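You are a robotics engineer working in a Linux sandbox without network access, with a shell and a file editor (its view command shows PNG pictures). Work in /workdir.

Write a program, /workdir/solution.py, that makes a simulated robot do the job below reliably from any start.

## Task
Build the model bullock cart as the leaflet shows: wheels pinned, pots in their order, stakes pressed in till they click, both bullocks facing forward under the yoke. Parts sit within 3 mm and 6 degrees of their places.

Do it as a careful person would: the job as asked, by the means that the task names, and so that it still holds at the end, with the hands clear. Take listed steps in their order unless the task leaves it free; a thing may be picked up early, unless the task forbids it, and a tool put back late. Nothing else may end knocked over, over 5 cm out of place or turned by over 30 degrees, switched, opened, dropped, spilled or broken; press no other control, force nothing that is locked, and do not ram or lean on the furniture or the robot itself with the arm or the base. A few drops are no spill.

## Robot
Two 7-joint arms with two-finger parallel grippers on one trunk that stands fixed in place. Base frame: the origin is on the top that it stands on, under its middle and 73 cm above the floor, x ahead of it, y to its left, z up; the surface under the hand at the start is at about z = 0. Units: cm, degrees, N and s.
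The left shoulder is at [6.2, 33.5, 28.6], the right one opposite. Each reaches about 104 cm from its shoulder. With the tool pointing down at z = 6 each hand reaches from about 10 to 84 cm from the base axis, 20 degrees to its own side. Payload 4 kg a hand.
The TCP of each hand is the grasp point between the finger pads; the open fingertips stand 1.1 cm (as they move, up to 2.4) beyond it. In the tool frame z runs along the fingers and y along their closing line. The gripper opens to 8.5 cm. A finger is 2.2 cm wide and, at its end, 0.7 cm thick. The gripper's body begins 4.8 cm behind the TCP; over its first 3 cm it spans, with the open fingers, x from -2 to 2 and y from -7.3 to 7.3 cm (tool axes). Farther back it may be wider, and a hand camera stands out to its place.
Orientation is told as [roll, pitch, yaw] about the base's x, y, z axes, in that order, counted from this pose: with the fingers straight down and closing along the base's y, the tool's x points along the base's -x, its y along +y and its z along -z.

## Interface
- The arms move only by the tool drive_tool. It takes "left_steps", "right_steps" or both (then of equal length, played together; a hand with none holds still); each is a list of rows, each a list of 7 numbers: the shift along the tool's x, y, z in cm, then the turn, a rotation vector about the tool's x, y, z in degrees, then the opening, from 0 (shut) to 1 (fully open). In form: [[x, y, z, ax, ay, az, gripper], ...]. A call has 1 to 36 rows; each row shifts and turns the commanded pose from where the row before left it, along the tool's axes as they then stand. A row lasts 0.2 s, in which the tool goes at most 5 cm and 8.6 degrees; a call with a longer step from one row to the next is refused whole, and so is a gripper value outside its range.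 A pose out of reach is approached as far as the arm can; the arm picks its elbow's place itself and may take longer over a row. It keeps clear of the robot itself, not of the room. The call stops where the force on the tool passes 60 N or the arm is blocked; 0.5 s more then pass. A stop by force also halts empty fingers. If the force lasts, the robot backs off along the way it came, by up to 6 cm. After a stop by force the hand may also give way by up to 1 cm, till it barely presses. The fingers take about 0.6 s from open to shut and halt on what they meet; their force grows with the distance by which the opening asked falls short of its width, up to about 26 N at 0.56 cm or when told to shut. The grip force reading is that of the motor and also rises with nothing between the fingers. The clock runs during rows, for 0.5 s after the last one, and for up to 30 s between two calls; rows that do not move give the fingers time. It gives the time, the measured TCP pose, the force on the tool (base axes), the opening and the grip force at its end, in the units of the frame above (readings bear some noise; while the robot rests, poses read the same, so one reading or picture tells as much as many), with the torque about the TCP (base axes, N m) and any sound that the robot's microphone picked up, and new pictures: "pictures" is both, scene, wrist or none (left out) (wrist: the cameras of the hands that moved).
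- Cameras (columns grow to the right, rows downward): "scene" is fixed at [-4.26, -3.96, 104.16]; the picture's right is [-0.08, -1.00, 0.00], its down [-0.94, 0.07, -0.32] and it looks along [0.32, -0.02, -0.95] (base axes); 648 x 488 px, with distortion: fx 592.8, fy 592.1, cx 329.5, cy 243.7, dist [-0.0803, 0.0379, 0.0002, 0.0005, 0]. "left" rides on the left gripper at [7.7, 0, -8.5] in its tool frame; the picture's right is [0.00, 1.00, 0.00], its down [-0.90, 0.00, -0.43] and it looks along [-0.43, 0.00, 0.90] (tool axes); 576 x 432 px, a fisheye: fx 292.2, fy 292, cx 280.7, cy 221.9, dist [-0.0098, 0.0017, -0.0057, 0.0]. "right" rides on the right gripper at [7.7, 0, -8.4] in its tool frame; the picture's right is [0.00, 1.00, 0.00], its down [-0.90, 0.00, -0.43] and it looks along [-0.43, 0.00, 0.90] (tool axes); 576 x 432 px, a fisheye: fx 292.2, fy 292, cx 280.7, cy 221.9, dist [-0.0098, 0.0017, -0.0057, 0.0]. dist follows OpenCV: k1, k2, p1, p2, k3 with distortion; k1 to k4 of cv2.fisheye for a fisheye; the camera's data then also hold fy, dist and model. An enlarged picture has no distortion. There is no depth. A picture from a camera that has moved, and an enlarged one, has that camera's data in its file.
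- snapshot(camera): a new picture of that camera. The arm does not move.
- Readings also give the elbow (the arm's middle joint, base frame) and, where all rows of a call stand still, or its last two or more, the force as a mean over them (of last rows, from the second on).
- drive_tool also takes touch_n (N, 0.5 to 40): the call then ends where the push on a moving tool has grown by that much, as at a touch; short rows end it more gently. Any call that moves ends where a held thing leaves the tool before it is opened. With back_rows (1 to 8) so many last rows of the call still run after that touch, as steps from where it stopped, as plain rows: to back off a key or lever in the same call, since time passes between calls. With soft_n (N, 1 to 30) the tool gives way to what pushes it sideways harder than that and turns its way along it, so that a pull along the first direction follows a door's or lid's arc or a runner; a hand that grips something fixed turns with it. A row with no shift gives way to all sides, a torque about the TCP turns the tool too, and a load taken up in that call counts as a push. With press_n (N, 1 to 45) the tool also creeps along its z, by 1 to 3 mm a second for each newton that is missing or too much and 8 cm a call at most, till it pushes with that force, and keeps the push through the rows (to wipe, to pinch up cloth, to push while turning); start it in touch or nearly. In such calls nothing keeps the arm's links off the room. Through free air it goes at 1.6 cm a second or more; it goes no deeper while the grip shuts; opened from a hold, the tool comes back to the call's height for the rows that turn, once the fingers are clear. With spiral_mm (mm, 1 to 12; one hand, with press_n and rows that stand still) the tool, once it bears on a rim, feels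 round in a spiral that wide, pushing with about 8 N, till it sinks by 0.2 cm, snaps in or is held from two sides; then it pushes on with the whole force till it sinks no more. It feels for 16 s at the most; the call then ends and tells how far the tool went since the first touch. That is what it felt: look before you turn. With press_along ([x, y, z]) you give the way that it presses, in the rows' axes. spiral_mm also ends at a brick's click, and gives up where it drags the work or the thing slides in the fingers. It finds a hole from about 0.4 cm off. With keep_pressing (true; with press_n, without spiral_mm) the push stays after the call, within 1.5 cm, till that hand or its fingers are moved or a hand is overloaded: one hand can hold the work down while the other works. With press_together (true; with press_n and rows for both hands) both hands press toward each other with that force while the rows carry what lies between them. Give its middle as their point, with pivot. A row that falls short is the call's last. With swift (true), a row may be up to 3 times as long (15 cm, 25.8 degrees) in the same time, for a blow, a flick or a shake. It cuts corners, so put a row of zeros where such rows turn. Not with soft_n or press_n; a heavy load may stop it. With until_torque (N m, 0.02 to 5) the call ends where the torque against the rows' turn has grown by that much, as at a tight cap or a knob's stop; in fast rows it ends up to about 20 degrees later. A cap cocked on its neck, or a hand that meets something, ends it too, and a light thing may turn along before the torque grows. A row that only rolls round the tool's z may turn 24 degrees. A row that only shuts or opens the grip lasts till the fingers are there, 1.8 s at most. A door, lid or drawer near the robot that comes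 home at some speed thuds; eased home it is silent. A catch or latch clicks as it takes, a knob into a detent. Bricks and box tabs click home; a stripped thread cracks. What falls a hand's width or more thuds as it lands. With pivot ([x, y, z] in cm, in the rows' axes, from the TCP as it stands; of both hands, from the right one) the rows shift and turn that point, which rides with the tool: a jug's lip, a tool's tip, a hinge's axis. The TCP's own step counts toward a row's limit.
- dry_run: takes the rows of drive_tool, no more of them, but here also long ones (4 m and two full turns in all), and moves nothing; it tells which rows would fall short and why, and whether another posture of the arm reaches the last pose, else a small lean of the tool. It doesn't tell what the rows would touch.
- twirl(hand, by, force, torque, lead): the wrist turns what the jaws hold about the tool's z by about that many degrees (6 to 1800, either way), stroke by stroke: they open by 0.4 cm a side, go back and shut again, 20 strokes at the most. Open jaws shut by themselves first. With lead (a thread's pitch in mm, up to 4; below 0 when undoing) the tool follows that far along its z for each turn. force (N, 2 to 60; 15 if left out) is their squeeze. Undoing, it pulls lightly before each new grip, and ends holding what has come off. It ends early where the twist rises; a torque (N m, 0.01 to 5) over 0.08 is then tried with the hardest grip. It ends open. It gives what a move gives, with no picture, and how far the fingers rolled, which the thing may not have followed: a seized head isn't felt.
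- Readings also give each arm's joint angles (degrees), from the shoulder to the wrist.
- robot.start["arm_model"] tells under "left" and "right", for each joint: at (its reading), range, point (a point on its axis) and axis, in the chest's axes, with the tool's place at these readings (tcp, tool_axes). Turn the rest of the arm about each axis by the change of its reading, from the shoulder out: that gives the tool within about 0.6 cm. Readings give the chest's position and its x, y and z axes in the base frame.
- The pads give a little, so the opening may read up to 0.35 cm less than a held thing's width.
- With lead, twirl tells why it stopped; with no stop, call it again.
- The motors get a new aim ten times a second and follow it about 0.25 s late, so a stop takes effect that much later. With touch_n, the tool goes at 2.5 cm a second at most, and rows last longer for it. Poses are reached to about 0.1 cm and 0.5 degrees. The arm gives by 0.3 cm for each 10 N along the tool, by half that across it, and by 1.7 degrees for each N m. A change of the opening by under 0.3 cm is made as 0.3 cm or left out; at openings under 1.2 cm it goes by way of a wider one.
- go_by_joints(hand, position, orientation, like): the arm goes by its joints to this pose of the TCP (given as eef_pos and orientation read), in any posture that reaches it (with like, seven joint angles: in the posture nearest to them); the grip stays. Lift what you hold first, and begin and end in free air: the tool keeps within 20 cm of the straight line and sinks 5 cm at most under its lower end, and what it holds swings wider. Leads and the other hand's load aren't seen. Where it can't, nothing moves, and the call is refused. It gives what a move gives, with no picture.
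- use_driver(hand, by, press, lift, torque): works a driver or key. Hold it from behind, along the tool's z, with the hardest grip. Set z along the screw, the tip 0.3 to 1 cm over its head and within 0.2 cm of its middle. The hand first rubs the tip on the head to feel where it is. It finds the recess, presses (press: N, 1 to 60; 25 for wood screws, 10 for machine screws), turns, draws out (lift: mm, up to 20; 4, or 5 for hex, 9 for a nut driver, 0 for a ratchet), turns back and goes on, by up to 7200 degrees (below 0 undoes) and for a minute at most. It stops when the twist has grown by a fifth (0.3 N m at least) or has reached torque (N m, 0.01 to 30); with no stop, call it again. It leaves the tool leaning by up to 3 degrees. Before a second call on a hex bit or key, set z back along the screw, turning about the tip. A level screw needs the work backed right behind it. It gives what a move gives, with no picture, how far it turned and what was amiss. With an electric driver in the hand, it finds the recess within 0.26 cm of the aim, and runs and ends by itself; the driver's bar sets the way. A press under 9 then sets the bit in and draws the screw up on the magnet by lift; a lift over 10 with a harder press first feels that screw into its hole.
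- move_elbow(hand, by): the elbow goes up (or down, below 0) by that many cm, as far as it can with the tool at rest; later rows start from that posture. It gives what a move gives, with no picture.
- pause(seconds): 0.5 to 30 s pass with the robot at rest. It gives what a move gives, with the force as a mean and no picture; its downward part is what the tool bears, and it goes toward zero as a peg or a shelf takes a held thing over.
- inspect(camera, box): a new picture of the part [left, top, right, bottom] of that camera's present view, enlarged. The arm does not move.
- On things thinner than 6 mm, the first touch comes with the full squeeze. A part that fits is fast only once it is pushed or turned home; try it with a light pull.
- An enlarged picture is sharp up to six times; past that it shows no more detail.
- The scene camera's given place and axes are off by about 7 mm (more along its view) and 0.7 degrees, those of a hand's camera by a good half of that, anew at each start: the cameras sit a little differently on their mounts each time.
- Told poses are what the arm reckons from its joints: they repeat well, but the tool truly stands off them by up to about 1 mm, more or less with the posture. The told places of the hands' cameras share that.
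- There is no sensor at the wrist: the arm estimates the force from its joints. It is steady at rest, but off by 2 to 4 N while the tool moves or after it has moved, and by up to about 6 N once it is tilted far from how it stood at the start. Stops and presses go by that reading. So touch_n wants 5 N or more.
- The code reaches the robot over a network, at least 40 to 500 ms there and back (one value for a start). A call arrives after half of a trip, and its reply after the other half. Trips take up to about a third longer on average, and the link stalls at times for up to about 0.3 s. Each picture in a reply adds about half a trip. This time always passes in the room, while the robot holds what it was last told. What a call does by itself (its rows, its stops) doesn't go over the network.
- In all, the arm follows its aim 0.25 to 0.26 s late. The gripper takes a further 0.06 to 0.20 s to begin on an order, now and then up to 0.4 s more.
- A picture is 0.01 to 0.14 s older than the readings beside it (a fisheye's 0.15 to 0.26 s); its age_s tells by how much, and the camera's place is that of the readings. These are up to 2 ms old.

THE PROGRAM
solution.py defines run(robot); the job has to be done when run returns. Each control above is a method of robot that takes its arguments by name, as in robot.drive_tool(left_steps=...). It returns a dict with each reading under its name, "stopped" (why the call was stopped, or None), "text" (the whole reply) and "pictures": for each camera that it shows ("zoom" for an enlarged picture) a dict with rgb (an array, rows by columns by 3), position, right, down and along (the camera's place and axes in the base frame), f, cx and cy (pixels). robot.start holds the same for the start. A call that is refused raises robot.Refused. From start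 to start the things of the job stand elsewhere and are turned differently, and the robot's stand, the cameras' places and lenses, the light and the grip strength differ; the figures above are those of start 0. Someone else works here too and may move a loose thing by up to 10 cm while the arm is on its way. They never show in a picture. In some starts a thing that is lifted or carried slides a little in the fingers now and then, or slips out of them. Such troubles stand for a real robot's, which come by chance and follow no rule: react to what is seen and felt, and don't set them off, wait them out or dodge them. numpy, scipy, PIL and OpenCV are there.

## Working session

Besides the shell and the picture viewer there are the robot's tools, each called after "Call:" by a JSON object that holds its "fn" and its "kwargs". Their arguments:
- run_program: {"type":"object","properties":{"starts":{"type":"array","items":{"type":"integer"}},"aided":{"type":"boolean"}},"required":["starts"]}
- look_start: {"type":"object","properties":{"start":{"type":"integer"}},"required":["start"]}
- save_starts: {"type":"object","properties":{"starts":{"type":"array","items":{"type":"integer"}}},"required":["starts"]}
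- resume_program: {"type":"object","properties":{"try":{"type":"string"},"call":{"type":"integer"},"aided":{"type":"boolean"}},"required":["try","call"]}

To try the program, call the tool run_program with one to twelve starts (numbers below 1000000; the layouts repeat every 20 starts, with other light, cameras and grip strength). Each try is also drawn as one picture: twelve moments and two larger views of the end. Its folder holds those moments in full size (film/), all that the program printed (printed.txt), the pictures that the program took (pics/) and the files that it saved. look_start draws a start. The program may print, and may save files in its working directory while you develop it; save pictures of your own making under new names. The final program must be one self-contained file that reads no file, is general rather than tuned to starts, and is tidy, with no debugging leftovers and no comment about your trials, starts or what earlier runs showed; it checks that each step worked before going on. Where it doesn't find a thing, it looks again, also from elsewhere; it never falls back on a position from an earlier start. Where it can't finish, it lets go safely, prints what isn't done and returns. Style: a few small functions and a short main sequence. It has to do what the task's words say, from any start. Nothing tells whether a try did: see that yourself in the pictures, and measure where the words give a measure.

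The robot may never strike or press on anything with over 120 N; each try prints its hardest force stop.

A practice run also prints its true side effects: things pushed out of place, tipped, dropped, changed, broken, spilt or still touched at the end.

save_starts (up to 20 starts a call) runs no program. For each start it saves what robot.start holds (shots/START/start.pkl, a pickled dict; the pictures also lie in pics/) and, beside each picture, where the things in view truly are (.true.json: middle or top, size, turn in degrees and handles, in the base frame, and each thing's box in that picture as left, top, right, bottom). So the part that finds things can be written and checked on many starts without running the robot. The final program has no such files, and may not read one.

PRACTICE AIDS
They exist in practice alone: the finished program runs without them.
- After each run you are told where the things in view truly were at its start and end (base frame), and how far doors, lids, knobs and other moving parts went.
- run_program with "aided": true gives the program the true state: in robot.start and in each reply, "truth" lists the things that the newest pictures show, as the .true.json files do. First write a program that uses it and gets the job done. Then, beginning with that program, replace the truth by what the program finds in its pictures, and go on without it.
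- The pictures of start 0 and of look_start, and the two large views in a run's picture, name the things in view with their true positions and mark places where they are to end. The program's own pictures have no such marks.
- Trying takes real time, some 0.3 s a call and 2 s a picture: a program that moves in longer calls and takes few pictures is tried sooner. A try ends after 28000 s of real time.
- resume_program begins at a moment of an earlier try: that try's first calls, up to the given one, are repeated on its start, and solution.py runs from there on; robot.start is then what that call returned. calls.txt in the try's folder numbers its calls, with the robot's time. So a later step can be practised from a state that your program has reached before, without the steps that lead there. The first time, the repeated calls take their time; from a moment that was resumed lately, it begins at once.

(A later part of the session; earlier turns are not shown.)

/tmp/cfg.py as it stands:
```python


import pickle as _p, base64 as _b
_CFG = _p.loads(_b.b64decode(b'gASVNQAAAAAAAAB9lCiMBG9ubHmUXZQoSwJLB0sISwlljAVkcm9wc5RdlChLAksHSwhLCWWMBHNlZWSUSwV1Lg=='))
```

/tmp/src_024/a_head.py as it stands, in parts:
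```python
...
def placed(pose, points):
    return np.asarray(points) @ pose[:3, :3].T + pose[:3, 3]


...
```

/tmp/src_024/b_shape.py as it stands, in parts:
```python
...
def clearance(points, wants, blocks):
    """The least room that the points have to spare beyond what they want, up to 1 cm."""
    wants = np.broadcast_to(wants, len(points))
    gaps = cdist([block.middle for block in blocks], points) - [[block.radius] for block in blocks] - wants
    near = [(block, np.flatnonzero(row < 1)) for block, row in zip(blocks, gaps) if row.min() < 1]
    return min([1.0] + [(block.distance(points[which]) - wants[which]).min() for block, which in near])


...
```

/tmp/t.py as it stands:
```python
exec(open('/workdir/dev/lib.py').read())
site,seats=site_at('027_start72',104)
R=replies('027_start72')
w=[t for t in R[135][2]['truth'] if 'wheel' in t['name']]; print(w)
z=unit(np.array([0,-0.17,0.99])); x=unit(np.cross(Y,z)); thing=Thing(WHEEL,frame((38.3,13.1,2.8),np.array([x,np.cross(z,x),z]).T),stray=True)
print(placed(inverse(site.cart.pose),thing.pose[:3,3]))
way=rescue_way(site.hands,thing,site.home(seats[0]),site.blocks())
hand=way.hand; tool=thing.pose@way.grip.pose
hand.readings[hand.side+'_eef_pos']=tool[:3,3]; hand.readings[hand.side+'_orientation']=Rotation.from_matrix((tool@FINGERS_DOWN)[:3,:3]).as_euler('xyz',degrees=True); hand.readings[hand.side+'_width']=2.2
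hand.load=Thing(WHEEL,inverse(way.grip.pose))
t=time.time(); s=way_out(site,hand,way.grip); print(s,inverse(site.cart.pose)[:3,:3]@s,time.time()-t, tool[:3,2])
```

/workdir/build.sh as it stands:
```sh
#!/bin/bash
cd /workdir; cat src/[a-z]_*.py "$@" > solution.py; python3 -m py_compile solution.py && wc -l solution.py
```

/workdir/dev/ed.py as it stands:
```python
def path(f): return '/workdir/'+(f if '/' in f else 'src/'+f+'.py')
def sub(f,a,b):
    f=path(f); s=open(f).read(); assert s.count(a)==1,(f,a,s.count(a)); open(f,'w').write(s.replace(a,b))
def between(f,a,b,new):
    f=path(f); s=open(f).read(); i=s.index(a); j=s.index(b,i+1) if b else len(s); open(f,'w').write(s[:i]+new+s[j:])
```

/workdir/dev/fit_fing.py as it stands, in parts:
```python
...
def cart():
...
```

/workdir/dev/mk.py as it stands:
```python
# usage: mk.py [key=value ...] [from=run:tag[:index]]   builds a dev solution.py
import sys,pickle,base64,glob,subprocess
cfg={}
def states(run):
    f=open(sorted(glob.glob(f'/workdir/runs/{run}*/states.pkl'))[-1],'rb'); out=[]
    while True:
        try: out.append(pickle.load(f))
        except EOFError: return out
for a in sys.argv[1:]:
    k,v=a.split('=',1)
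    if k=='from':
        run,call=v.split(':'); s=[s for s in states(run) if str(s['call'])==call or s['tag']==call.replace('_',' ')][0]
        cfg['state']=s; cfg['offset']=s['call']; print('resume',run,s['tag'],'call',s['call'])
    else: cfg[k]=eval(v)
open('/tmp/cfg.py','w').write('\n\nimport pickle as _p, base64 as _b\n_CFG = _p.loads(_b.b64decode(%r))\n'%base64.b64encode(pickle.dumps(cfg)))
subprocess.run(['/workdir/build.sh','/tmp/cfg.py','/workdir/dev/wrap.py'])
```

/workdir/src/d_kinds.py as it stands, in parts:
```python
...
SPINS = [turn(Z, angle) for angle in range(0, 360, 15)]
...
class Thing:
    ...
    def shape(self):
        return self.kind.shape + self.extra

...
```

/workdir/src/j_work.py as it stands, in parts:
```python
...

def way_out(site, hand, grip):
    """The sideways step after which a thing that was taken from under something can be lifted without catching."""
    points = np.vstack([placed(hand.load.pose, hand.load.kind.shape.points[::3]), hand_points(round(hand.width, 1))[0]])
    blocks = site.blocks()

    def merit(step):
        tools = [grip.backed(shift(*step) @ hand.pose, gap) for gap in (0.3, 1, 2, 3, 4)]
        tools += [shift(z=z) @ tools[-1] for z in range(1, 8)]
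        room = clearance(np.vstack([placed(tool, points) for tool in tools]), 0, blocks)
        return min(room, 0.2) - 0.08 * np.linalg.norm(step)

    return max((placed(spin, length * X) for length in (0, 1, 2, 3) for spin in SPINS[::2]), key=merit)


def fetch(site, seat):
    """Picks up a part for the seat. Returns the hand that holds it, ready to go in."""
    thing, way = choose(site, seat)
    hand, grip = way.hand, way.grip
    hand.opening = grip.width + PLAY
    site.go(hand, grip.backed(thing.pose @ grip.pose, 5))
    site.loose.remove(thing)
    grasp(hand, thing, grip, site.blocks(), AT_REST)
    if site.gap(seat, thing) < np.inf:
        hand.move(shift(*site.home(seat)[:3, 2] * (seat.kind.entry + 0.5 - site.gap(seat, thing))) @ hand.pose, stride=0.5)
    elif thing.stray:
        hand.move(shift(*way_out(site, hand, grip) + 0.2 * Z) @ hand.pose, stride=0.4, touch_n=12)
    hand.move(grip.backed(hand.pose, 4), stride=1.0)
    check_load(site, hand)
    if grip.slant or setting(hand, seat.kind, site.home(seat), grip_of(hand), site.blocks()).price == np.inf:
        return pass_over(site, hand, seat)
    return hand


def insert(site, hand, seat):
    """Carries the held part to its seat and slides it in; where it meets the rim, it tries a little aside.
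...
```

```bash
cd /workdir; show(){ awk -v a=$2 -v b=$3 '/^ +#[0-9]+/{n=substr($1,2)+0} n>=a && n<=b' runs/028_start$1/log.txt | cut -c1-190; }; echo 4; show 4 117 129; echo 10; show 10 117 129; echo 13; show 13 332 342; echo 4b;  show 4 214 225
```

```text
4
   #117 l 9r  [40.43 12.5  17.97] [   0.1   -0.3 -149.8] F [-1.3  0.2  1. ] w 8.52 
   #118 l 1r  [40.53 12.45 18.02] [   0.1   -0.2 -150. ] F [-1.1  0.1  1. ] w 8.52 
   #119 snapshot left 
  find linchpin got [([38.6, 15.6, 2.4], [-0.0, -0.0, 1.0], np.int64(3))] marks [0.85, 0.85, 0.81, 0.81, 0.8, 0.34, 0.32, 0.32] 4.9s
  direct_way 0.71 l w1.19 3.7s
   #120 l 1r  [40.52 12.52 18.03] [   0.4    0.  -150. ] F [0.9 0.5 0.5] w 2.48 
   #121 l 9r  [38.55 15.61 13.09] [ -0.4  -0.2 165.1] F [ 0.2 -1.3  1.5] w 2.48 
   #122 l 1r  [38.61 15.52 10.33] [  0.1  -0.2 165.2] F [ 0.3 -0.2  1.3] w 2.48 
   #123 snapshot left 
  fit linchpin mark 0.72 at [38.64 15.5   2.4 ] step [ 0.08 -0.07 -0.    0.01  0.    0.  ]
  fit linchpin mark 0.72 at [38.64 15.5   2.4 ] step [ 0.08 -0.07 -0.    0.01  0.    0.  ]
   #124 l 1r  [38.66 15.51  7.44] [  0.1   0.3 164.7] F [1.9 0.9 0.7] w 2.48 
   #125 l 5r {'touch_n': 9} [38.63 15.5   5.37] [  0.   -0.2 165.2] F [ 1.9 -0.3 -0.5] w 2.48 
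   #126 snapshot left 
  fit linchpin mark 0.90 at [38.59 15.58  2.4 ] step [-0.05  0.08 -0.    0.   -0.   -0.  ]
  fit linchpin mark 0.90 at [38.59 15.58  2.4 ] step [-0.05  0.08 -0.    0.   -0.   -0.  ]
   #127 l 1r  [38.64 15.49  5.4 ] [  0.1  -0.1 165.2] F [ 1.9 -0.4 -0.4] w 1.16 
   #128 l 6r {'touch_n': 12} [37.65 13.89  5.54] [  0.   -0.1 165.2] F [1.9 0.8 0. ] w 1.16 
   #129 l 4r  [37.64 13.76  9.63] [  0.1  -0.1 165.1] F [0.1 0.2 0.3] w 1.16 
10
   #117 l 32r  [40.01 17.99 17.93] [   0.1    0.1 -150.1] F [-0.9  1.6  3. ] w 8.53 
   #118 l 1r  [40.03 18.   18.05] [   0.1    0.1 -150.2] F [0.  0.9 2.2] w 8.53 
   #119 snapshot left 
  find linchpin got [([37.3, 20.7, 2.4], [-0.0, -0.0, 1.0], np.int64(3))] marks [0.91, 0.77, 0.76, 0.66, 0.3, 0.11, 0.1, 0.08] 1.9s
  direct_way 0.71 l w1.19 4.1s
   #120 l 1r  [40.03 18.   18.04] [   0.1    0.1 -149.7] F [-0.1  0.3  2.1] w 2.52 
   #121 l 13r  [37.39 20.68 12.99] [  0.3  -0.2 150. ] F [1.3 0.5 1.3] w 2.52 
   #122 l 1r  [37.28 20.66 10.44] [ -0.3   0.1 149.6] F [1.3 0.  1.9] w 2.52 
   #123 snapshot left 
  fit linchpin mark 0.66 at [37.38 20.7   2.4 ] step [ 0.04  0.03 -0.    0.01  0.    0.  ]
  fit linchpin mark 0.64 at [37.38 20.7   2.4 ] step [ 0.04  0.03 -0.    0.01  0.    0.  ]
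   #124 l 2r  [37.44 20.7   7.44] [  0.1   0.  150.2] F [1.3 0.7 0.4] w 2.52 
   #125 l 5r {'touch_n': 9} [37.32 20.64  5.39] [  0.    0.  150.1] F [-1.  -0.2  0.9] w 2.52 
   #126 snapshot left 
  fit linchpin mark 0.82 at [37.39 20.68  2.4 ] step [ 0.01 -0.02 -0.   -0.    0.    0.  ]
  fit linchpin mark 0.80 at [37.39 20.68  2.4 ] step [ 0.01 -0.02 -0.   -0.    0.    0.  ]
   #127 l 1r  [37.34 20.65  5.41] [  0.    0.  150.1] F [-1.1 -0.6  0.8] w 1.16 
   #128 l 6r {'touch_n': 12} [36.42 18.96  5.5 ] [  0.    0.  150.1] F [0.3 0.5 2.1] w 1.16 
   #129 l 5r  [36.4  18.95  9.54] [  0.    0.  150.1] F [-0.2 -0.6  2.7] w 1.16 
13
   #332 snapshot left 
  find stake got [([36.0, 22.2, 1.5], [0.0, -0.0, 1.0], np.int64(3))] marks [0.72, 0.6, 0.6, 0.55, 0.54, 0.08, 0.07, 0.07] 3.8s
  direct_way 0.00 l w1.19 0.0s
   #333 l 1r  [39.18 19.98 17.97] [  -0.2   -0.2 -150. ] F [ 1.1 -0.5 -0.3] w 2.55 
   #334 l 12r  [36.01 22.15 13.07] [ -0.1  -0.2 149.8] F [ 0.8 -1.1  0.1] w 2.55 
   #335 l 1r  [36.1  22.2  10.33] [  0.1   0.1 150.4] F [0.6 0.4 0.5] w 2.55 
   #336 snapshot left 
  fit stake mark 0.52 at [36.05 22.13  1.5 ] step [ 0.02 -0.08 -0.    0.03  0.04 -0.  ]
  fit stake mark 0.52 at [36.05 22.14  1.5 ] step [ 0.02 -0.07 -0.    0.03  0.04 -0.  ]
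   #337 l 1r  [36.02 22.16  7.34] [  0.1  -0.1 149.8] F [-0.4 -0.3  1.2] w 2.55 
   #338 l 4r {'touch_n': 9} [36.01 22.18  5.45] [  0.1  -0.1 149.8] F [0.6 0.2 1.3] w 2.55 
   #339 snapshot left 
  fit stake mark 0.71 at [36.04 22.15  1.5 ] step [-0.01  0.01 -0.    0.02  0.07  0.  ]
  fit stake mark 0.71 at [36.04 22.15  1.5 ] step [-0.01  0.01 -0.    0.01  0.07  0.  ]
   #340 l 1r  [36.07 22.14  5.42] [  0.1  -0.1 149.8] F [ 0.5 -0.7  1.3] w 1.19 
   #341 l 6r {'touch_n': 12} [36.05 24.15  5.63] [  0.1   0.  149.8] F [ 1.  -1.6 -0.6] w 1.19 
   #342 l 4r  [36.08 24.16  9.65] [  0.1   0.  149.8] F [ 0.5 -0.5 -0.5] w 1.19 
4b
   #214 snapshot left 
  find stake got [([32.9, 20.4, 1.5], [0.0, -0.0, 1.0], np.int64(6))] marks [0.58, 0.57, 0.54, 0.54, 0.53, 0.52, 0.52, 0.52] 8.6s
  direct_way 0.05 l w1.19 0.0s
   #215 l 1r  [37.32 23.6  18.05] [ -0.3   0.2 -90.2] F [ 0.4 -0.5  0.5] w 2.48 
   #216 l 36r  [34.36 21.9  13.51] [ -1.   -1.5 129.9] F [ 1.3 -0.6  0.1] w 2.48 
   #217 l 14r  [32.87 20.37 12.96] [ 0.   0.1 75.1] F [ 0.4  0.8 -1.2] w 2.48 
   #218 l 1r  [33.   20.41 10.27] [ 0.1  0.1 75.2] F [-2.  -0.9  2.8] w 2.48 
   #219 snapshot left 
  fit stake mark 0.62 at [32.91 20.36  1.5 ] step [-0.02 -0.06 -0.    0.05 -0.07 -0.  ]
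  fit stake mark 0.63 at [32.91 20.36  1.5 ] step [-0.02 -0.07 -0.    0.05 -0.06 -0.  ]
   #220 l 1r  [32.92 20.33  7.43] [ 0.2 -0.4 74.8] F [0.7 0.2 1.2] w 2.48 
   #221 l 5r {'touch_n': 9} [32.88 20.37  5.38] [ 0.1  0.1 74.8] F [ 0.1 -0.8  1.9] w 2.48 
   #222 snapshot left 
  fit stake mark 0.64 at [32.9  20.36  1.5 ] step [-0.01  0.   -0.    0.06 -0.04 -0.  ]
  fit stake mark 0.63 at [32.9  20.36  1.5 ] step [-0.01  0.   -0.    0.06 -0.05 -0.  ]
   #223 l 1r  [32.89 20.37  5.4 ] [ 0.1  0.1 75.3] F [-0.1 -1.3  2. ] w 1.16 
   #224 l 3r {'touch_n': 12} [32.37 19.53  5.62] [ 0.1  0.1 75.3] F [ 1.6  0.4 -0.8] w 1.16 
   #225 l 5r  [32.35 19.48  9.61] [ 0.1  0.1 75.3] F [ 0.2 -1.  -0.2] w 1.16 
```

```bash
cd /workdir; cat > /tmp/e.py <<'EOF'
import sys; sys.path.insert(0,'/workdir/dev')
from ed import *
between('j_work','def way_out(','def fetch(','''def way_out(site, thing):
    """The sideways step that brings a thing out from under the cart's deck, axle or pole, if it lies there."""
    points = placed(thing.pose, thing.kind.shape.points[::3])
    above = np.vstack([points + z * Z for z in np.arange(2, 10, 0.7)])
    if clearance(above, 0, site.cart.blocks) > -0.15:
        return np.zeros(3)
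    swept, blocks = np.vstack([points + 0.3 * Z, above]), site.blocks()
    return max((placed(spin, length * X) for length in (1, 2, 3) for spin in SPINS[::2]),
               key=lambda step: min(clearance(swept + step, 0, blocks), 0.3) - 0.08 * np.linalg.norm(step))


''')
sub('j_work','way_out(site, hand, grip) + 0.2','way_out(site, hand.held) + 0.2')
EOF
python3 /tmp/e.py; sed -i 's/way_out(site,hand,way.grip)/way_out(site,hand.held)/' /tmp/t.py; python3 /tmp/t.py; for s in 1 4 7 10 13 16; do echo "--- $s"; grep "  find \|_way \|== fill" runs/028_start$s/log.txt | cut -c1-110 | grep -v "got \[\] " | awk '/== fill/{printf "\n%s %s:", $3,$4; next} /find/{sub(/marks.*/,""); sub(/np.int64/,""); printf " %s", substr($0,index($0,"got")+4); next} {printf " [%s %s]", substr($1,1,3),$2}' | cut -c1-330; done
```

```text
[{'name': 'cart wheel', 'centre': [24.0, 18.5, 5.1], 'size': [9.0, 2.2, 9.0], 'yaw': 0.0, 'tilt': 0, 'foot_top_z': [0.6, 9.6]}, {'name': 'cart wheel', 'centre': [38.3, 13.1, 2.8], 'size': [9.0, 2.2, 9.0], 'yaw': 6.0, 'tilt': 99, 'foot_top_z': [1.0, 4.6]}]
[-9.96  4.13  2.78]
[2.6 1.5 0. ] [-1.73  2.45 -0.  ] 0.2585573196411133 [-0.13 -0.06 -0.99]
--- 1

2 linchpin: [dir 0.72]
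2 linchpin: [([24.9, 2.0, 1.2], [0.0, 0.0, -1.0], (3))]  [dir none] [res 0.18]
7 stake: [dir 0.00]
7 stake: [([25.9, 12.0, 0.6], [-0.92, 0.4, -0.0], (3))]  [([25.9, 12.0, 0.6], [-0.92, 0.39, -0.0], (6))]  [dir none] [res 1.11]
7 stake: [([25.9, 12.0, 0.6], [-0.92, 0.39, -0.0], (3))]  [dir none] [res 1.25]
8 stake: [dir 0.00]
8 stake: [([37.0, 32.8, 1.5], [0.0, -0.0, 1.0], (3))]  [dir 0.00]
9 stake: [dir 0.21]
9 stake: [([18.5, 31.4, 1.5], [0.0, -0.0, 1.0], (3))]  [([18.5, 31.4, 1.5], [0.0, -0.0, 1.0], (6))]  [dir 3.27]
9 stake: [([30.8, 31.6, 1.5], [0.0, -0.0, 1.0], (2))]  [([22.0, 31.4, 1.5], [0.0, -0.0, 1.0], (4))]  [([22.0, 31.4, 1.5], [0.0, -0.0, 1.0], (6))]  [dir 2.74]
--- 4

2 linchpin: [dir 0.71]
2 linchpin: [([38.6, 15.6, 2.4], [-0.0, -0.0, 1.0], (3))]  [dir 0.71]
7 stake: [dir 0.00]
7 stake: [([37.3, 20.6, 1.5], [0.0, 0.0, 1.0], (3))]  [([32.9, 20.4, 1.5], [0.0, -0.0, 1.0], (6))]  [dir 0.05]
7 stake: [([28.0, 19.4, 1.5], [-0.0, -0.0, 1.0], (3))]  [([23.7, 19.1, 1.5], [0.0, -0.0, 1.0], (6))]  [dir 0.58]
8 stake: [dir 0.00]
8 stake: [([32.4, 19.7, 1.5], [0.0, 0.0, 1.0], (3))]  [([28.1, 19.4, 1.5], [0.0, -0.0, 1.0], (6))]  [dir 0.45]
8 stake: [([41.2, 20.3, 1.5], [-0.0, 0.0, 1.0], (3))]  [([32.4, 19.7, 1.5], [0.0, 0.0, 1.0], (6))]  [([36.8, 20.0, 1.5], [0.0, -0.0, 1.0], (6))]  [dir 0.02]
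9 stake: [dir 0.00]
9 stake: [([45.6, 20.6, 1.5], [-0.0, -0.0, 1.0], (3))]  [([32.4, 19.7, 1.5], [0.0, 0.0, 1.0], (6))]  [([32.4, 19.7, 1.5], [0.0, -0.0, 1.0], (6))]  [dir 0.03]
9 stake: [([45.6, 20.6, 1.5], [-0.0, -0.0, 1.0], (3))]  [([41.2, 20.3, 1.5], [0.0, -0.0, 1.0], (6))]  [dir 0.00]
--- 7

2 linchpin: [dir 0.71]
2 linchpin: [([43.6, -30.4, 1.2], [-0.43, 0.9, 0.0], (1))]  [([35.7, 4.2, 0.6], [1.0, -0.04, -0.0], (2))]  [([35.8, 4.0, 0.6], [1.0, -0.07, 0.0], (3))]  [dir none] [res none] [dir 0.72]
7 stake: [dir 0.00]
7 stake: [([43.0, 16.1, 1.2], [-0.77, -0.64, -0.0], (3))]  [dir none] [res 1.14]
8 stake: [dir 0.00]
8 stake: [([41.2, 4.6, 0.6], [0.99, -0.17, -0.0], (3))]  [([41.1, 4.6, 0.6], [0.99, -0.17, -0.0], (6))]  [dir none] [res none] [dir 0.00]
9 stake: [dir none] [res none] [dir 0.00]
9 stake: [([38.1, 19.4, 1.2], [1.0, -0.02, -0.0], (3))]  [([38.1, 19.4, 1.2], [1.0, -0.02, -0.0], (6))]  [dir none] [dir none] [res none] [res 1.51]
--- 10

2 linchpin: [dir 0.71]
2 linchpin: [([37.3, 20.7, 2.4], [-0.0, -0.0, 1.0], (3))]  [dir 0.71]
7 stake: [dir 0.00]
7 stake: [([32.6, 26.0, 1.5], [0.0, 0.0, 1.0], (3))]  [([32.6, 26.0, 1.5], [0.0, -0.0, 1.0], (6))]  [dir 0.11]
7 stake: [([23.2, 25.6, 1.5], [0.0, 0.0, 1.0], (3))]  [([45.2, 24.9, 1.5], [-0.0, -0.0, 1.0], (6))]  [([36.4, 25.1, 1.5], [0.0, -0.0, 1.0], (6))]  [([32.1, 25.2, 1.5], [0.0, 0.0, 1.0], (3))]  [([32.1, 25.2, 1.5], [0.0, -0.0, 1.0], (6))]  [dir 0.09]
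8 stake: [dir 0.00]
8 stake: [([27.7, 25.4, 1.5], [0.0, -0.0, 1.0], (3))]  [([36.4, 25.1, 1.5], [0.0, -0.0, 1.0], (6))]  [([23.3, 25.6, 1.5], [0.0, -0.0, 1.0], (6))]  [([27.7, 25.4, 1.5], [0.0, 0.0, 1.0], (3))]  [([45.2, 24.9, 1.5], [-0.0, -0.0, 1.0], (6))]  [([36.4, 25.1, 1.5], [0.0, 0.0, 1.0], (6))]  [([27.7, 25.4, 1.5], [0.0, -0.0, 1.0], (3))]  
8 stake: [([36.4, 25.0, 1.5], [0.0, -0.0, 1.0], (3))]  [([27.6, 25.4, 1.5], [0.0, -0.0, 1.0], (6))]  [([45.2, 24.9, 1.5], [-0.0, -0.0, 1.0], (6))]  [([36.4, 25.2, 1.5], [-0.0, -0.0, 1.0], (2))]  [([27.7, 25.4, 1.5], [-0.0, -0.0, 1.0], (5))]  [([45.2, 24.9, 1.5], [-0.0, 0.0, 1.0], (6))]  [([27.6, 25.4, 1.5], [0.0, -0.0, 1.0], (3)
9 stake: [dir 0.00]
9 stake: [([40.8, 25.0, 1.5], [-0.0, -0.0, 1.0], (3))]  [dir 0.00]
9 stake: [([36.7, -3.3, 9.1], [-0.46, -0.89, -0.0], (3))]  [dir 5.02] [res 1.33]
--- 13

2 linchpin: [dir 0.71]
2 linchpin: [([30.2, 6.9, 1.8], [-0.0, -0.0, -1.0], (3))]  [dir none] [res 0.39]
7 stake: [dir 0.00]
7 stake: [([35.6, 12.3, 1.2], [-1.0, -0.01, -0.0], (2))]  [dir none] [res 2.11]
8 stake: [dir 0.00]
8 stake: [([36.0, 22.2, 1.5], [0.0, -0.0, 1.0], (3))]  [dir 0.00]
9 stake: [dir 0.00]
9 stake: [([27.2, 23.3, 1.5], [0.0, -0.0, 1.0], (3))]  [dir 0.80]
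9 stake: [([23.4, 23.7, 1.5], [0.0, 0.0, 1.0], (3))]  [([23.3, 23.7, 1.5], [0.0, -0.0, 1.0], (6))]  [dir 1.92]
--- 16

2 linchpin: [dir 0.71]
2 linchpin: [([36.3, -36.5, 2.4], [-0.0, 0.0, 1.0], (1))]  [([38.2, 6.5, 1.8], [-0.0, 0.0, -1.0], (3))]  [([38.2, 6.6, 1.8], [-0.0, 0.0, -1.0], (3))]  [dir none] [res 0.47]
7 stake: [dir 0.00]
7 stake: [([38.6, 6.1, 2.5], [-0.24, -0.96, -0.15], (3))]  [dir none] [res 0.58]
8 stake: [dir 0.00]
8 stake: [([43.4, 23.8, 1.2], [-0.02, 0.81, 0.58], (3))]  [([43.4, 23.7, 1.1], [0.02, 0.82, 0.57], (6))]  [dir 2.95]
9 stake: [dir 0.00]
9 stake: [([34.5, 8.3, 1.2], [0.55, 0.83, -0.0], (3))]  [([34.5, 8.3, 1.2], [0.54, 0.84, -0.0], (6))]  [dir none] [res 3.43]
9 stake: [([35.4, 6.9, 1.2], [0.46, 0.89, -0.0], (3))]  [dir none] [res none] [dir 0.00]
```

```bash
cd /workdir; python3 dev/mk.py only="[2,3,7,8,9,10,11,12]" drops="[2,7,8,9]" seed=5
```

```text
1859 solution.py
```

Call:
{"fn": "run_program", "kwargs": {"starts": [7,16,1,10], "aided": true}}

```text
start 7: the program ran to its end; ended at 1385 s after 781 calls; force stops 0; side effects: none; picture: runs/029_start7/film.png
truly, at the start (base frame, cm): cart body middle [38.0, -13.1, 4.8], turned -90.0 degrees; cart wheel middle [27.6, 10.5, 5.1], turned -1.0 degrees; brass linchpin middle [32.5, 15.9, 2.2], turned -1.0 degrees; side rail middle [31.4, -54.5, 1.1], turned 7.0 degrees; toy bullock middle [29.0, -45.9, 5.1], turned 7.0 degrees; cart wheel middle [41.6, 10.2, 5.1], turned -1.0 degrees; brass linchpin middle [36.9, 15.8, 2.2], turned -1.0 degrees; side rail middle [30.9, -50.3, 1.1], turned 7.0 degrees; toy bullock middle [28.4, -40.7, 5.1], turned 7.0 degrees; orange pot middle [45.3, -39.6, 3.1], turned 7.0 degrees; purple pot middle [46.7, -51.9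, 3.1], turned 7.0 degrees; teal pot middle [46.0, -45.7, 3.1], turned 7.0 degrees; red yoke middle [40.9, -43.8, 1.1], turned 7.0 degrees; yellow stake middle [23.8, 22.7, 3.5], turned -1.0 degrees; yellow stake middle [28.2, 22.7, 3.5], turned -1.0 degrees; yellow stake middle [32.6, 22.6, 3.5], turned -1.0 degrees
truly, at the end (base frame, cm): cart body middle [38.1, -13.1, 4.8], turned -90.0 degrees; cart wheel middle [27.5, 10.5, 5.1], turned -1.0 degrees; brass linchpin middle [45.8, -4.5, 6.8], turned 15.0 degrees; side rail middle [31.4, -54.5, 1.1], turned 7.0 degrees; toy bullock middle [29.0, -45.9, 5.1], turned 7.0 degrees; cart wheel middle [41.5, 10.2, 5.1], turned -1.0 degrees; brass linchpin middle [30.4, -4.6, 6.8], turned 79.0 degrees; side rail middle [30.9, -50.3, 1.1], turned 7.0 degrees; toy bullock middle [28.4, -40.7, 5.1], turned 7.0 degrees; orange pot middle [45.3, -39.6, 3.1], turned 7.0 degrees; purple pot middle [46.7, -51.9, 3.1], turned 7.0 degrees; teal pot middle [46.0, -45.7, 3.1], turned 7.0 degrees; red yoke middle [40.9, -43.8, 1.1], turned 7.0 degrees; yellow stake middle [41.3, -10.6, 10.4], turned 45.0 degrees; yellow stake middle [41.2, -4.6, 10.4], turned -121.0 degrees; yellow stake middle [41.2, 1.4, 10.4], turned -16.0 degrees

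start 16: the program ran to its end; ended at 2333 s after 1080 calls; force stops 0; side effects: none; picture: runs/029_start16/film.png
truly, at the start (base frame, cm): cart body middle [38.3, -14.5, 4.8], turned -85.0 degrees; cart wheel middle [29.8, 9.8, 5.1], turned 0.0 degrees; brass linchpin middle [34.6, 15.3, 2.2], turned 0.0 degrees; side rail middle [31.2, -51.2, 1.1], turned -2.0 degrees; toy bullock middle [30.1, -42.3, 5.1], turned -2.0 degrees; cart wheel middle [43.8, 9.8, 5.1], turned 0.0 degrees; brass linchpin middle [39.0, 15.3, 2.2], turned 0.0 degrees; side rail middle [31.3, -47.0, 1.1], turned -2.0 degrees; toy bullock middle [30.3, -37.1, 5.1], turned -2.0 degrees; orange pot middle [47.2, -38.6, 3.1], turned -2.0 degrees; purple pot middle [46.7, -51.0, 3.1], turned -2.0 degrees; teal pot middle [46.9, -44.8, 3.1], turned -2.0 degrees; red yoke middle [42.2, -42.1, 1.1], turned -2.0 degrees; yellow stake middle [25.8, 22.0, 3.5], turned 0.0 degrees; yellow stake middle [30.2, 22.0, 3.5], turned 0.0 degrees; yellow stake middle [34.6, 22.0, 3.5], turned 0.0 degrees
truly, at the end (base frame, cm): cart body middle [38.3, -14.6, 4.8], turned -85.0 degrees; cart wheel middle [29.8, 9.8, 5.1], turned 0.0 degrees; brass linchpin middle [29.9, -6.8, 6.8], turned 5.0 degrees; side rail middle [31.2, -51.2, 1.1], turned -2.0 degrees; toy bullock middle [30.1, -42.3, 5.1], turned -2.0 degrees; cart wheel middle [43.8, 9.8, 5.1], turned 0.0 degrees; brass linchpin middle [45.2, -5.5, 6.7], turned 25.0 degrees; side rail middle [31.3, -47.0, 1.1], turned -2.0 degrees; toy bullock middle [30.3, -37.1, 5.1], turned -2.0 degrees; orange pot middle [47.2, -38.6, 3.1], turned -2.0 degrees; purple pot middle [46.7, -51.0, 3.1], turned -2.0 degrees;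 teal pot middle [46.9, -44.8, 3.1], turned -2.0 degrees; red yoke middle [42.2, -42.1, 1.1], turned -2.0 degrees; yellow stake middle [40.7, -5.9, 10.4], turned 22.0 degrees; yellow stake middle [40.2, 0.1, 10.4], turned 5.0 degrees; yellow stake middle [34.9, -12.4, 10.4], turned -88.0 degrees
Not finished: no hand has room at [34.8  3.8  3.7]. Not built in: wheel, wheel, orange pot, purple pot, teal pot, stake, rail, rail, bullock, bullock, yoke.

start 1: the program ran to its end; ended at 1249 s after 533 calls; force stops 0; side effects: none; picture: runs/029_start1/film.png
truly, at the start (base frame, cm): cart body middle [35.4, -4.0, 4.8], turned -83.0 degrees; cart wheel middle [23.8, 20.3, 5.1], turned 2.0 degrees; brass linchpin middle [28.4, 25.9, 2.2], turned 2.0 degrees; side rail middle [26.5, -42.3, 1.1], turned 3.0 degrees; toy bullock middle [24.6, -33.6, 5.1], turned 3.0 degrees; cart wheel middle [37.8, 20.7, 5.1], turned 2.0 degrees; brass linchpin middle [32.8, 26.0, 2.2], turned 2.0 degrees; side rail middle [26.2, -38.2, 1.1], turned 3.0 degrees; toy bullock middle [24.3, -28.4, 5.1], turned 3.0 degrees; orange pot middle [41.3, -28.4, 3.1], turned 3.0 degrees; purple pot middle [41.9, -40.7, 3.1], turned 3.0 degrees; teal pot middle [41.6, -34.5, 3.1], turned 3.0 degrees; red yoke middle [36.6, -32.3, 1.1], turned 3.0 degrees; yellow stake middle [19.5, 32.3, 3.5], turned 2.0 degrees; yellow stake middle [23.8, 32.5, 3.5], turned 2.0 degrees; yellow stake middle [28.2, 32.6, 3.5], turned 2.0 degrees
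truly, at the end (base frame, cm): cart body middle [35.4, -4.0, 4.8], turned -83.0 degrees; cart wheel middle [23.8, 20.3, 5.1], turned 2.0 degrees; brass linchpin middle [26.9, 3.6, 6.8], turned -67.0 degrees; side rail middle [26.5, -42.3, 1.1], turned 3.0 degrees; toy bullock middle [24.6, -33.6, 5.1], turned 3.0 degrees; cart wheel middle [37.8, 20.7, 5.1], turned 2.0 degrees; brass linchpin middle [29.6, 20.3, 1.2], turned 111.0 degrees; side rail middle [26.2, -38.2, 1.1], turned 3.0 degrees; toy bullock middle [24.3, -28.4, 5.1], turned 3.0 degrees; orange pot middle [41.3, -28.4, 3.1], turned 3.0 degrees; purple pot middle [41.9, -40.7, 3.1], turned 3.0 degrees; teal pot middle [41.6, -34.5, 3.1], turned 3.0 degrees; red yoke middle [36.6, -32.3, 1.1], turned 3.0 degrees; yellow stake middle [19.5, 32.3, 3.5], turned 2.0 degrees; yellow stake middle [23.8, 32.5, 3.5], turned 2.0 degrees; yellow stake middle [28.2, 32.6, 3.5], turned 2.0 degrees
Not finished: no hand has room at [30.3 20.6  4.3]. Not built in: wheel, wheel, linchpin, orange pot, purple pot, teal pot, stake, stake, stake, stake, stake, stake, rail, rail, bullock, bullock, yoke.

start 10: the program ran to its end; ended at 563 s after 250 calls; force stops 0; side effects: none; picture: runs/029_start10/film.png
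truly, at the start (base frame, cm): cart body middle [37.5, -10.9, 4.8], turned -92.0 degrees; cart wheel middle [28.2, 15.3, 5.1], turned 0.0 degrees; brass linchpin middle [33.0, 20.8, 2.2], turned 0.0 degrees; side rail middle [30.5, -47.5, 1.1], turned 0.0 degrees; toy bullock middle [29.1, -38.7, 5.1], turned 0.0 degrees; cart wheel middle [42.2, 15.3, 5.1], turned 0.0 degrees; brass linchpin middle [37.4, 20.8, 2.2], turned 0.0 degrees; side rail middle [30.5, -43.3, 1.1], turned 0.0 degrees; toy bullock middle [29.1, -33.5, 5.1], turned 0.0 degrees; orange pot middle [46.1, -34.4, 3.1], turned 0.0 degrees; purple pot middle [46.0, -46.8, 3.1], turned 0.0 degrees; teal pot middle [46.0, -40.6, 3.1], turned 0.0 degrees; red yoke middle [41.1, -38.0, 1.1], turned 0.0 degrees; yellow stake middle [24.2, 27.5, 3.5], turned 0.0 degrees; yellow stake middle [28.6, 27.5, 3.5], turned 0.0 degrees; yellow stake middle [33.0, 27.5, 3.5], turned 0.0 degrees
truly, at the end (base frame, cm): cart body middle [37.6, -10.9, 4.8], turned -92.0 degrees; cart wheel middle [28.2, 15.3, 5.1], turned 0.0 degrees; brass linchpin middle [30.3, -2.1, 6.7], turned -2.0 degrees; side rail middle [30.5, -47.5, 1.1], turned 0.0 degrees; toy bullock middle [29.1, -38.7, 5.1], turned 0.0 degrees; cart wheel middle [42.2, 15.3, 5.1], turned 0.0 degrees; brass linchpin middle [43.2, 9.4, 0.6], turned 51.0 degrees; side rail middle [30.5, -43.3, 1.1], turned 0.0 degrees; toy bullock middle [29.1, -33.5, 5.1], turned 0.0 degrees; orange pot middle [46.1, -34.4, 3.1], turned 0.0 degrees; purple pot middle [46.0, -46.8, 3.1], turned 0.0 degrees; teal pot middle [46.0, -40.6, 3.1], turned 0.0 degrees; red yoke middle [41.1, -38.0, 1.1], turned 0.0 degrees; yellow stake middle [24.2, 27.5, 3.5], turned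 0.0 degrees; yellow stake middle [28.6, 27.5, 3.5], turned 0.0 degrees; yellow stake middle [33.0, 27.5, 3.5], turned 0.0 degrees
Not finished: the left hand has no free way to [29.  26.6 45. ]. Not built in: wheel, wheel, linchpin, orange pot, purple pot, teal pot, stake, stake, stake, stake, stake, stake, rail, rail, bullock, bullock, yoke.
The hands could not be cleared: the left hand has no free way to [29.  26.6 45. ].
```

```bash
cd /workdir; for s in 7 16 1 10; do echo "--- $s"; grep "trouble\|== fill\|test drop\|>> \|SKIP" runs/029_start$s/log.txt | grep -v "slipped" | cut -c1-150 | awk '{printf "%s | ", $0} END{print ""}' | sed 's/== fill/\n&/g' | sed 's/\[[-0-9. ]*\] call/call/' | cut -c1-260; done; tail -32 runs/029_start10/log.txt | cut -c1-170
```

```text
--- 7

== fill 2 linchpin call 66 | !! test drop 2 8 11 | 
== fill 2 linchpin call 107 | 
== fill 3 linchpin call 187 | 
== fill 7 stake call 237 | !! test drop 7 3 12 | 
== fill 7 stake call 279 | 
== fill 8 stake call 342 | !! test drop 8 1 13 | 
== fill 8 stake call 385 | !! trouble 8 the stake cannot be handed over call 408 ['fetch', 'pass_over'] | >> Trying again: the stake cannot be handed over. | 
== fill 8 stake call 442 | 
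== fill 9 stake call 506 | !! test drop 9 15 16 | 
== fill 9 stake call 550 | 
== fill 10 stake call 613 | 
== fill 11 stake call 647 | 
== fill 12 stake call 683 | 
--- 16

== fill 2 linchpin call 66 | !! test drop 2 3 12 | 
== fill 2 linchpin call 107 | 
== fill 3 linchpin call 186 | !! trouble 3 there was no way to take the linchpin call 194 ['fetch', 'choose'] | >> Trying again: there was no way to take the linchpin. | 
== fill 3 linchpin call 223 | 
== fill 7 stake call 321 | !! test drop 7 10 13 | 
== fill 7 stake call 365 | 
== fill 8 stake call 413 | !! test drop 8 0 14 | 
== fill 8 stake call 454 | 
== fill 9 stake call 533 | !! test drop 9 10 16 | 
== fill 9 stake call 578 | 
== fill 10 stake call 647 | 
== fill 11 stake call 683 | 
== fill 12 stake call 721 | !! trouble 12 no hand has room at [34.8  3.8  3.7] call 721 ['fetch', 'choose', 'draw_out', 'pick'] | >> Trying again: no hand has room at [34.8  3.8  3.7]. | 
== fill 12 stake call 749 | !! trouble 12 no hand has room at [34.8  3.9  3.7] call 775 ['fetch', 'choose', 'draw_out', 'pick'] | >> Trying again: no hand has room at [34.8  3.9  3.7]. | 
== fill 12 stake call 805 | !! trouble 12 no hand has room at [34.8  3.9  3.7] call 818 ['fetch', 'choose', 'draw_out', 'pick'] | >> Trying again: no hand has room at [34.8  3.9  3.7]. | 
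== fill 12 stake call 846 | !! trouble 12 no hand has room at [34.8  3.8  3.7] call 871 ['fetch', 'choose', 'draw_out', 'pick'] | >> Trying again: no hand has room at [34.8  3.8  3.7]. | 
== fill 12 stake call 901 | !! trouble 12 no hand has room at [34.8  3.8  3.7] call 914 ['fetch', 'choose', 'draw_out', 'pick'] | >> Trying again: no hand has room at [34.8  3.8  3.7]. | 
== fill 12 stake call 943 | !! trouble 12 no hand has room at [34.8  3.9  3.7] call 968 ['fetch', 'choose', 'draw_out', 'pick'] | >> Trying again: no hand has room at [34.8  3.9  3.7]. | 
== fill 12 stake call 997 | !! trouble 12 no hand has room at [34.8  3.9  3.7] call 1022 ['fetch', 'choose', 'draw_out', 'pick'] | >> Trying again: no hand has room at [34.8  3.9  3.7]. | 
== fill 12 stake call 1050 | !! trouble 12 no hand has room at [34.8  3.8  3.7] call 1075 ['fetch', 'choose', 'draw_out', 'pick'] | >> Trying again: no hand has room at [34.8  3.8  3.7]. | >> Not finished: no hand has room at [34.8  3.8  3.7]. Not built in: wh
--- 1

== fill 2 linchpin call 65 | !! test drop 2 2 11 | 
== fill 2 linchpin call 106 | 
== fill 3 linchpin call 159 | !! trouble 3 there was no way to take the linchpin call 166 ['fetch', 'choose'] | >> Trying again: there was no way to take the linchpin. | 
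== fill 3 linchpin call 193 | !! trouble 3 there was no way to take the linchpin call 214 ['fetch', 'choose'] | >> Trying again: there was no way to take the linchpin. | 
== fill 3 linchpin call 241 | !! trouble 3 no hand has room at [30.3 20.6  4.3] call 286 ['fetch', 'choose', 'draw_out', 'pick'] | >> Trying again: no hand has room at [30.3 20.6  4.3]. | 
== fill 3 linchpin call 314 | !! trouble 3 no hand has room at [30.3 20.6  4.3] call 329 ['fetch', 'choose', 'draw_out', 'pick'] | >> Trying again: no hand has room at [30.3 20.6  4.3]. | 
== fill 3 linchpin call 359 | !! trouble 3 no hand has room at [30.3 20.6  4.3] call 388 ['fetch', 'choose', 'draw_out', 'pick'] | >> Trying again: no hand has room at [30.3 20.6  4.3]. | 
== fill 3 linchpin call 416 | !! trouble 3 no hand has room at [30.3 20.6  4.3] call 431 ['fetch', 'choose', 'draw_out', 'pick'] | >> Trying again: no hand has room at [30.3 20.6  4.3]. | 
== fill 3 linchpin call 458 | !! trouble 3 no hand has room at [30.3 20.6  4.3] call 486 ['fetch', 'choose', 'draw_out', 'pick'] | >> Trying again: no hand has room at [30.3 20.6  4.3]. | 
== fill 3 linchpin call 513 | !! trouble 3 no hand has room at [30.3 20.6  4.3] call 529 ['fetch', 'choose', 'draw_out', 'pick'] | >> Trying again: no hand has room at [30.3 20.6  4.3]. | >> Not finished: no hand has room at [30.3 20.6  4.3]. Not built in: whe
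--- 10

== fill 2 linchpin call 66 | !! test drop 2 7 12 | 
== fill 2 linchpin call 107 | 
== fill 3 linchpin call 180 | !! trouble 3 no hand has room at [42.6 10.1  3.7] call 180 ['fetch', 'choose', 'draw_out', 'pick'] | >> Trying again: no hand has room at [42.6 10.1  3.7]. | 
== fill 3 linchpin call 208 | !! trouble 3 a linchpin is nowhere to be seen call 242 ['fetch', 'choose', 'seek'] | >> Trying again: a linchpin is nowhere to be seen. | >> Trying again: the left hand has no free way to [29.  26.6 45. ]. | >> Trying again: the l
   #239 l 36r  [-18.29   8.74  24.59] [10.5  1.1 -6. ] F [-0.1  0.5  1.3] w 8.53 
   #240 l 12r  [-34.1   12.48  28.48] [ 14.5 -13.8  52.3] F [-0.5 -0.1  1.4] w 8.53 
   #241 l 24r  [-14.63   1.08  26.43] [ 8.1 -9.4 -4.9] F [-1.   1.   2.1] w 8.53 
   #242 snapshot left 
  find linchpin got [([37.4, 9.2, 2.4], [0.0, 0.0, 1.0], 0)] marks [0.0, 0.0, 0.0, 0.0, 0.0, 0.0, 0.0, 0.0] 1.8s
  find linchpin got [([37.4, 9.2, 2.4], [0.0, 0.0, 1.0], 0)] marks [0.0, 0.0, 0.0, 0.0, 0.0, 0.0, 0.0, 0.0] 1.7s
  find linchpin got [([37.4, 9.2, 2.4], [0.0, 0.0, 1.0], 0)] marks [0.0, 0.0, 0.0, 0.0, 0.0, 0.0, 0.0, 0.0] 2.0s
!! trouble 3 a linchpin is nowhere to be seen call 242 ['fetch', 'choose', 'seek']
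>> Trying again: a linchpin is nowhere to be seen.
== free call 242
   #243 l 4r  [-15.51   0.43  31.3 ] [ 8.  -9.4 -4.9] F [-1.7  1.   1.4] w 8.53 
>> Trying again: the left hand has no free way to [29.  26.6 45. ].
== free call 243
   #244 l 4r  [-16.39  -0.23  36.16] [ 8.  -9.4 -4.9] F [ 0.9 -2.6  3.7] w 8.53 
>> Trying again: the left hand has no free way to [29.  26.6 45. ].
== free call 244
   #245 l 4r  [-17.29  -0.84  41.15] [ 8.  -9.4 -5. ] F [ 1.2 -2.   1.5] w 8.53 
>> Trying again: the left hand has no free way to [29.  26.6 45. ].
== free call 245
   #246 l 4r  [-17.53  -1.02  42.69] [ 8.1 -9.4 -4.9] F [-0.2 -0.1  2.7] w 8.53 
>> Trying again: the left hand has no free way to [29.  26.6 45. ].
== free call 246
   #247 l 4r  [-17.53  -1.02  42.68] [ 8.1 -9.4 -4.9] F [-0.1 -0.1  2.6] w 8.53 
>> Trying again: the left hand has no free way to [29.  26.6 45. ].
== free call 247
   #248 l 4r  [-17.53  -1.02  42.68] [ 8.1 -9.4 -4.9] F [-0.2 -0.1  2.7] w 8.53 
>> Trying again: the left hand has no free way to [29.  26.6 45. ].
>> Not finished: the left hand has no free way to [29.  26.6 45. ]. Not built in: wheel, wheel, linchpin, orange pot, purple pot, teal pot, stake, stake, stake, stake, st
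== free call 248
   #249 l 4r  [-17.53  -1.02  42.68] [ 8.1 -9.4 -4.9] F [-0.2 -0.1  2.7] w 8.53 
>> The hands could not be cleared: the left hand has no free way to [29.  26.6 45. ].
   #250 snapshot scene 
```

```bash
cd /workdir; show(){ awk -v a=$2 -v b=$3 '/^ +#[0-9]+/{n=substr($1,2)+0} n>=a && n<=b' runs/029_start$1/log.txt | cut -c1-150; }; show 10 208 241 | grep -v snapshot
```

```text
  fit cart mark 0.76 at [37.85 -2.38 -0.03] step [-0.05 -0.02 -0.03  0.1   0.01 -0.02]
  fit linchpin mark 0.75 at [30.26 -1.98  6.87] step [ 0.06  0.14 -0.    3.68  3.65  0.01]
  fit linchpin mark 0.01 at [45.68 -2.46  6.87] step [ 0.19  0.22 -0.   -4.31 -1.31 -0.  ]
  fit linchpin mark 0.01 at [45.47 -2.45  7.15] step [-0.02  0.23  0.03 -4.16  0.02  0.  ]
  fit linchpin mark 0.01 at [45.44 -2.48  7.33] step [-0.05  0.2  -0.04 -3.32  0.02  0.  ]
  fit linchpin mark 0.01 at [45.5  -2.67  7.63] step [ 0.    0.01  0.01 -1.   -0.69 -0.  ]
  fit linchpin mark 0.02 at [45.44 -2.75  7.9 ] step [-0.05 -0.06  0.02 -0.03  0.87  0.  ]
  fit linchpin mark 0.02 at [45.47 -2.68  8.2 ] step [-0.02 -0.    0.08 -1.65  0.71  0.  ]
  fit linchpin mark 0.02 at [45.45 -2.7   8.36] step [-0.04 -0.01 -0.01 -1.96  0.59  0.  ]
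== fill 3 linchpin [0.   7.65 6.9 ] call 208
   #209 l 1r  [ 39.92 -15.94  24.42] [   0.    -0.3 -150.1] F [1.2 1.1 1.6] w 8.53 
   #210 l 36r  [26.67 -3.69 17.99] [ 0.   0.1 30. ] F [-1.4 -0.8  2.1] w 8.53 
   #211 l 1r  [26.68 -3.6  17.98] [ 0.1  0.1 30.1] F [-0.8 -0.8  0.8] w 8.53 
   #213 l 1r  [26.68 -3.61 17.98] [ 0.1  0.1 30.1] F [-0.8 -0.8  0.8] w 8.53 
   #214 l 22r  [30.7  -4.68 18.08] [ -0.2   0.2 120.2] F [-0.9  1.   1. ] w 8.53 
   #215 l 1r  [30.84 -4.7  17.92] [ -0.2   0.1 119.8] F [0.  1.5 2.4] w 8.53 
   #217 l 1r  [30.84 -4.71 17.95] [ -0.2   0.1 119.8] F [-0.1  1.5  2.4] w 8.53 
   #218 l 23r  [31.82 -0.64 17.92] [  -0.2    0.  -149.8] F [1.  1.9 1.4] w 8.53 
   #219 l 1r  [31.96 -0.63 18.05] [  -0.2    0.  -149.9] F [0.9 0.1 1.8] w 8.53 
  find linchpin got [([3.1, 22.0, 9.1], [0.87, -0.5, 0.0], 0)] marks [0.29, 0.25, 0.24, 0.18, 0.18, 0.15, 0.13, 0.13] 3.1s
   #221 l 1r  [31.96 -0.62 18.02] [  -0.2    0.  -149.9] F [0.8 0.1 1.8] w 8.53 
   #222 l 16r  [ 5.81 20.68 24.91] [  0.5   0.2 149.8] F [-0.7 -1.8  0.9] w 8.53 
   #223 l 1r  [ 5.74 20.47 25.  ] [ -0.1   0.  149.9] F [-1.2 -0.5  2.4] w 8.53 
   #225 l 1r  [ 5.74 20.47 25.  ] [ -0.1   0.  149.9] F [-1.2 -0.5  2.4] w 8.53 
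   #226 l 26r  [-6.1  27.26 22.62] [  0.  -20.  -29.9] F [ 2.2 -0.5  1.4] w 8.53 
   #227 l 1r  [-6.15 27.28 22.62] [  0.  -19.9 -29.7] F [ 1.3 -0.9  1.6] w 8.53 
  find linchpin got [([59.4, -43.6, 0.6], [-0.71, 0.71, 0.0], np.int64(1))] marks [0.51, 0.48, 0.48, 0.47, 0.46, 0.45, 0.41, 0.35] 4.1s
  find linchpin got [([59.4, -43.6, 0.6], [-0.71, 0.71, 0.0], np.int64(1))] marks [0.51, 0.48, 0.47, 0.46, 0.45, 0.41, 0.35, 0.18] 3.1s
   #229 l 1r  [-6.15 27.28 22.62] [  0.  -19.9 -29.7] F [ 1.4 -0.9  1.5] w 8.53 
   #230 l 36r  [-18.32   8.73  24.6 ] [10.4  1.1 -6. ] F [0.  0.8 1.9] w 8.53 
   #231 l 11r  [-18.29   8.75  24.59] [10.5  1.1 -6. ] F [-0.1  0.4  1.4] w 8.53 
   #232 l 19r  [-18.29   8.74  24.59] [10.5  1.1 -6. ] F [-0.1  0.4  1.3] w 8.53 
   #234 l 1r  [-18.29   8.74  24.59] [10.5  1.1 -6. ] F [-0.1  0.4  1.3] w 8.53 
   #235 l 24r  [-18.29   8.75  24.59] [10.5  1.1 -6. ] F [-0.1  0.4  1.3] w 8.53 
   #236 l 17r  [-18.29   8.74  24.59] [10.5  1.1 -6. ] F [-0.2  0.4  1.2] w 8.53 
   #238 l 1r  [-18.29   8.75  24.59] [10.5  1.1 -6. ] F [-0.1  0.5  1.3] w 8.53 
   #239 l 36r  [-18.29   8.74  24.59] [10.5  1.1 -6. ] F [-0.1  0.5  1.3] w 8.53 
   #240 l 12r  [-34.1   12.48  28.48] [ 14.5 -13.8  52.3] F [-0.5 -0.1  1.4] w 8.53 
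   #241 l 24r  [-14.63   1.08  26.43] [ 8.1 -9.4 -4.9] F [-1.   1.   2.1] w 8.53 
```

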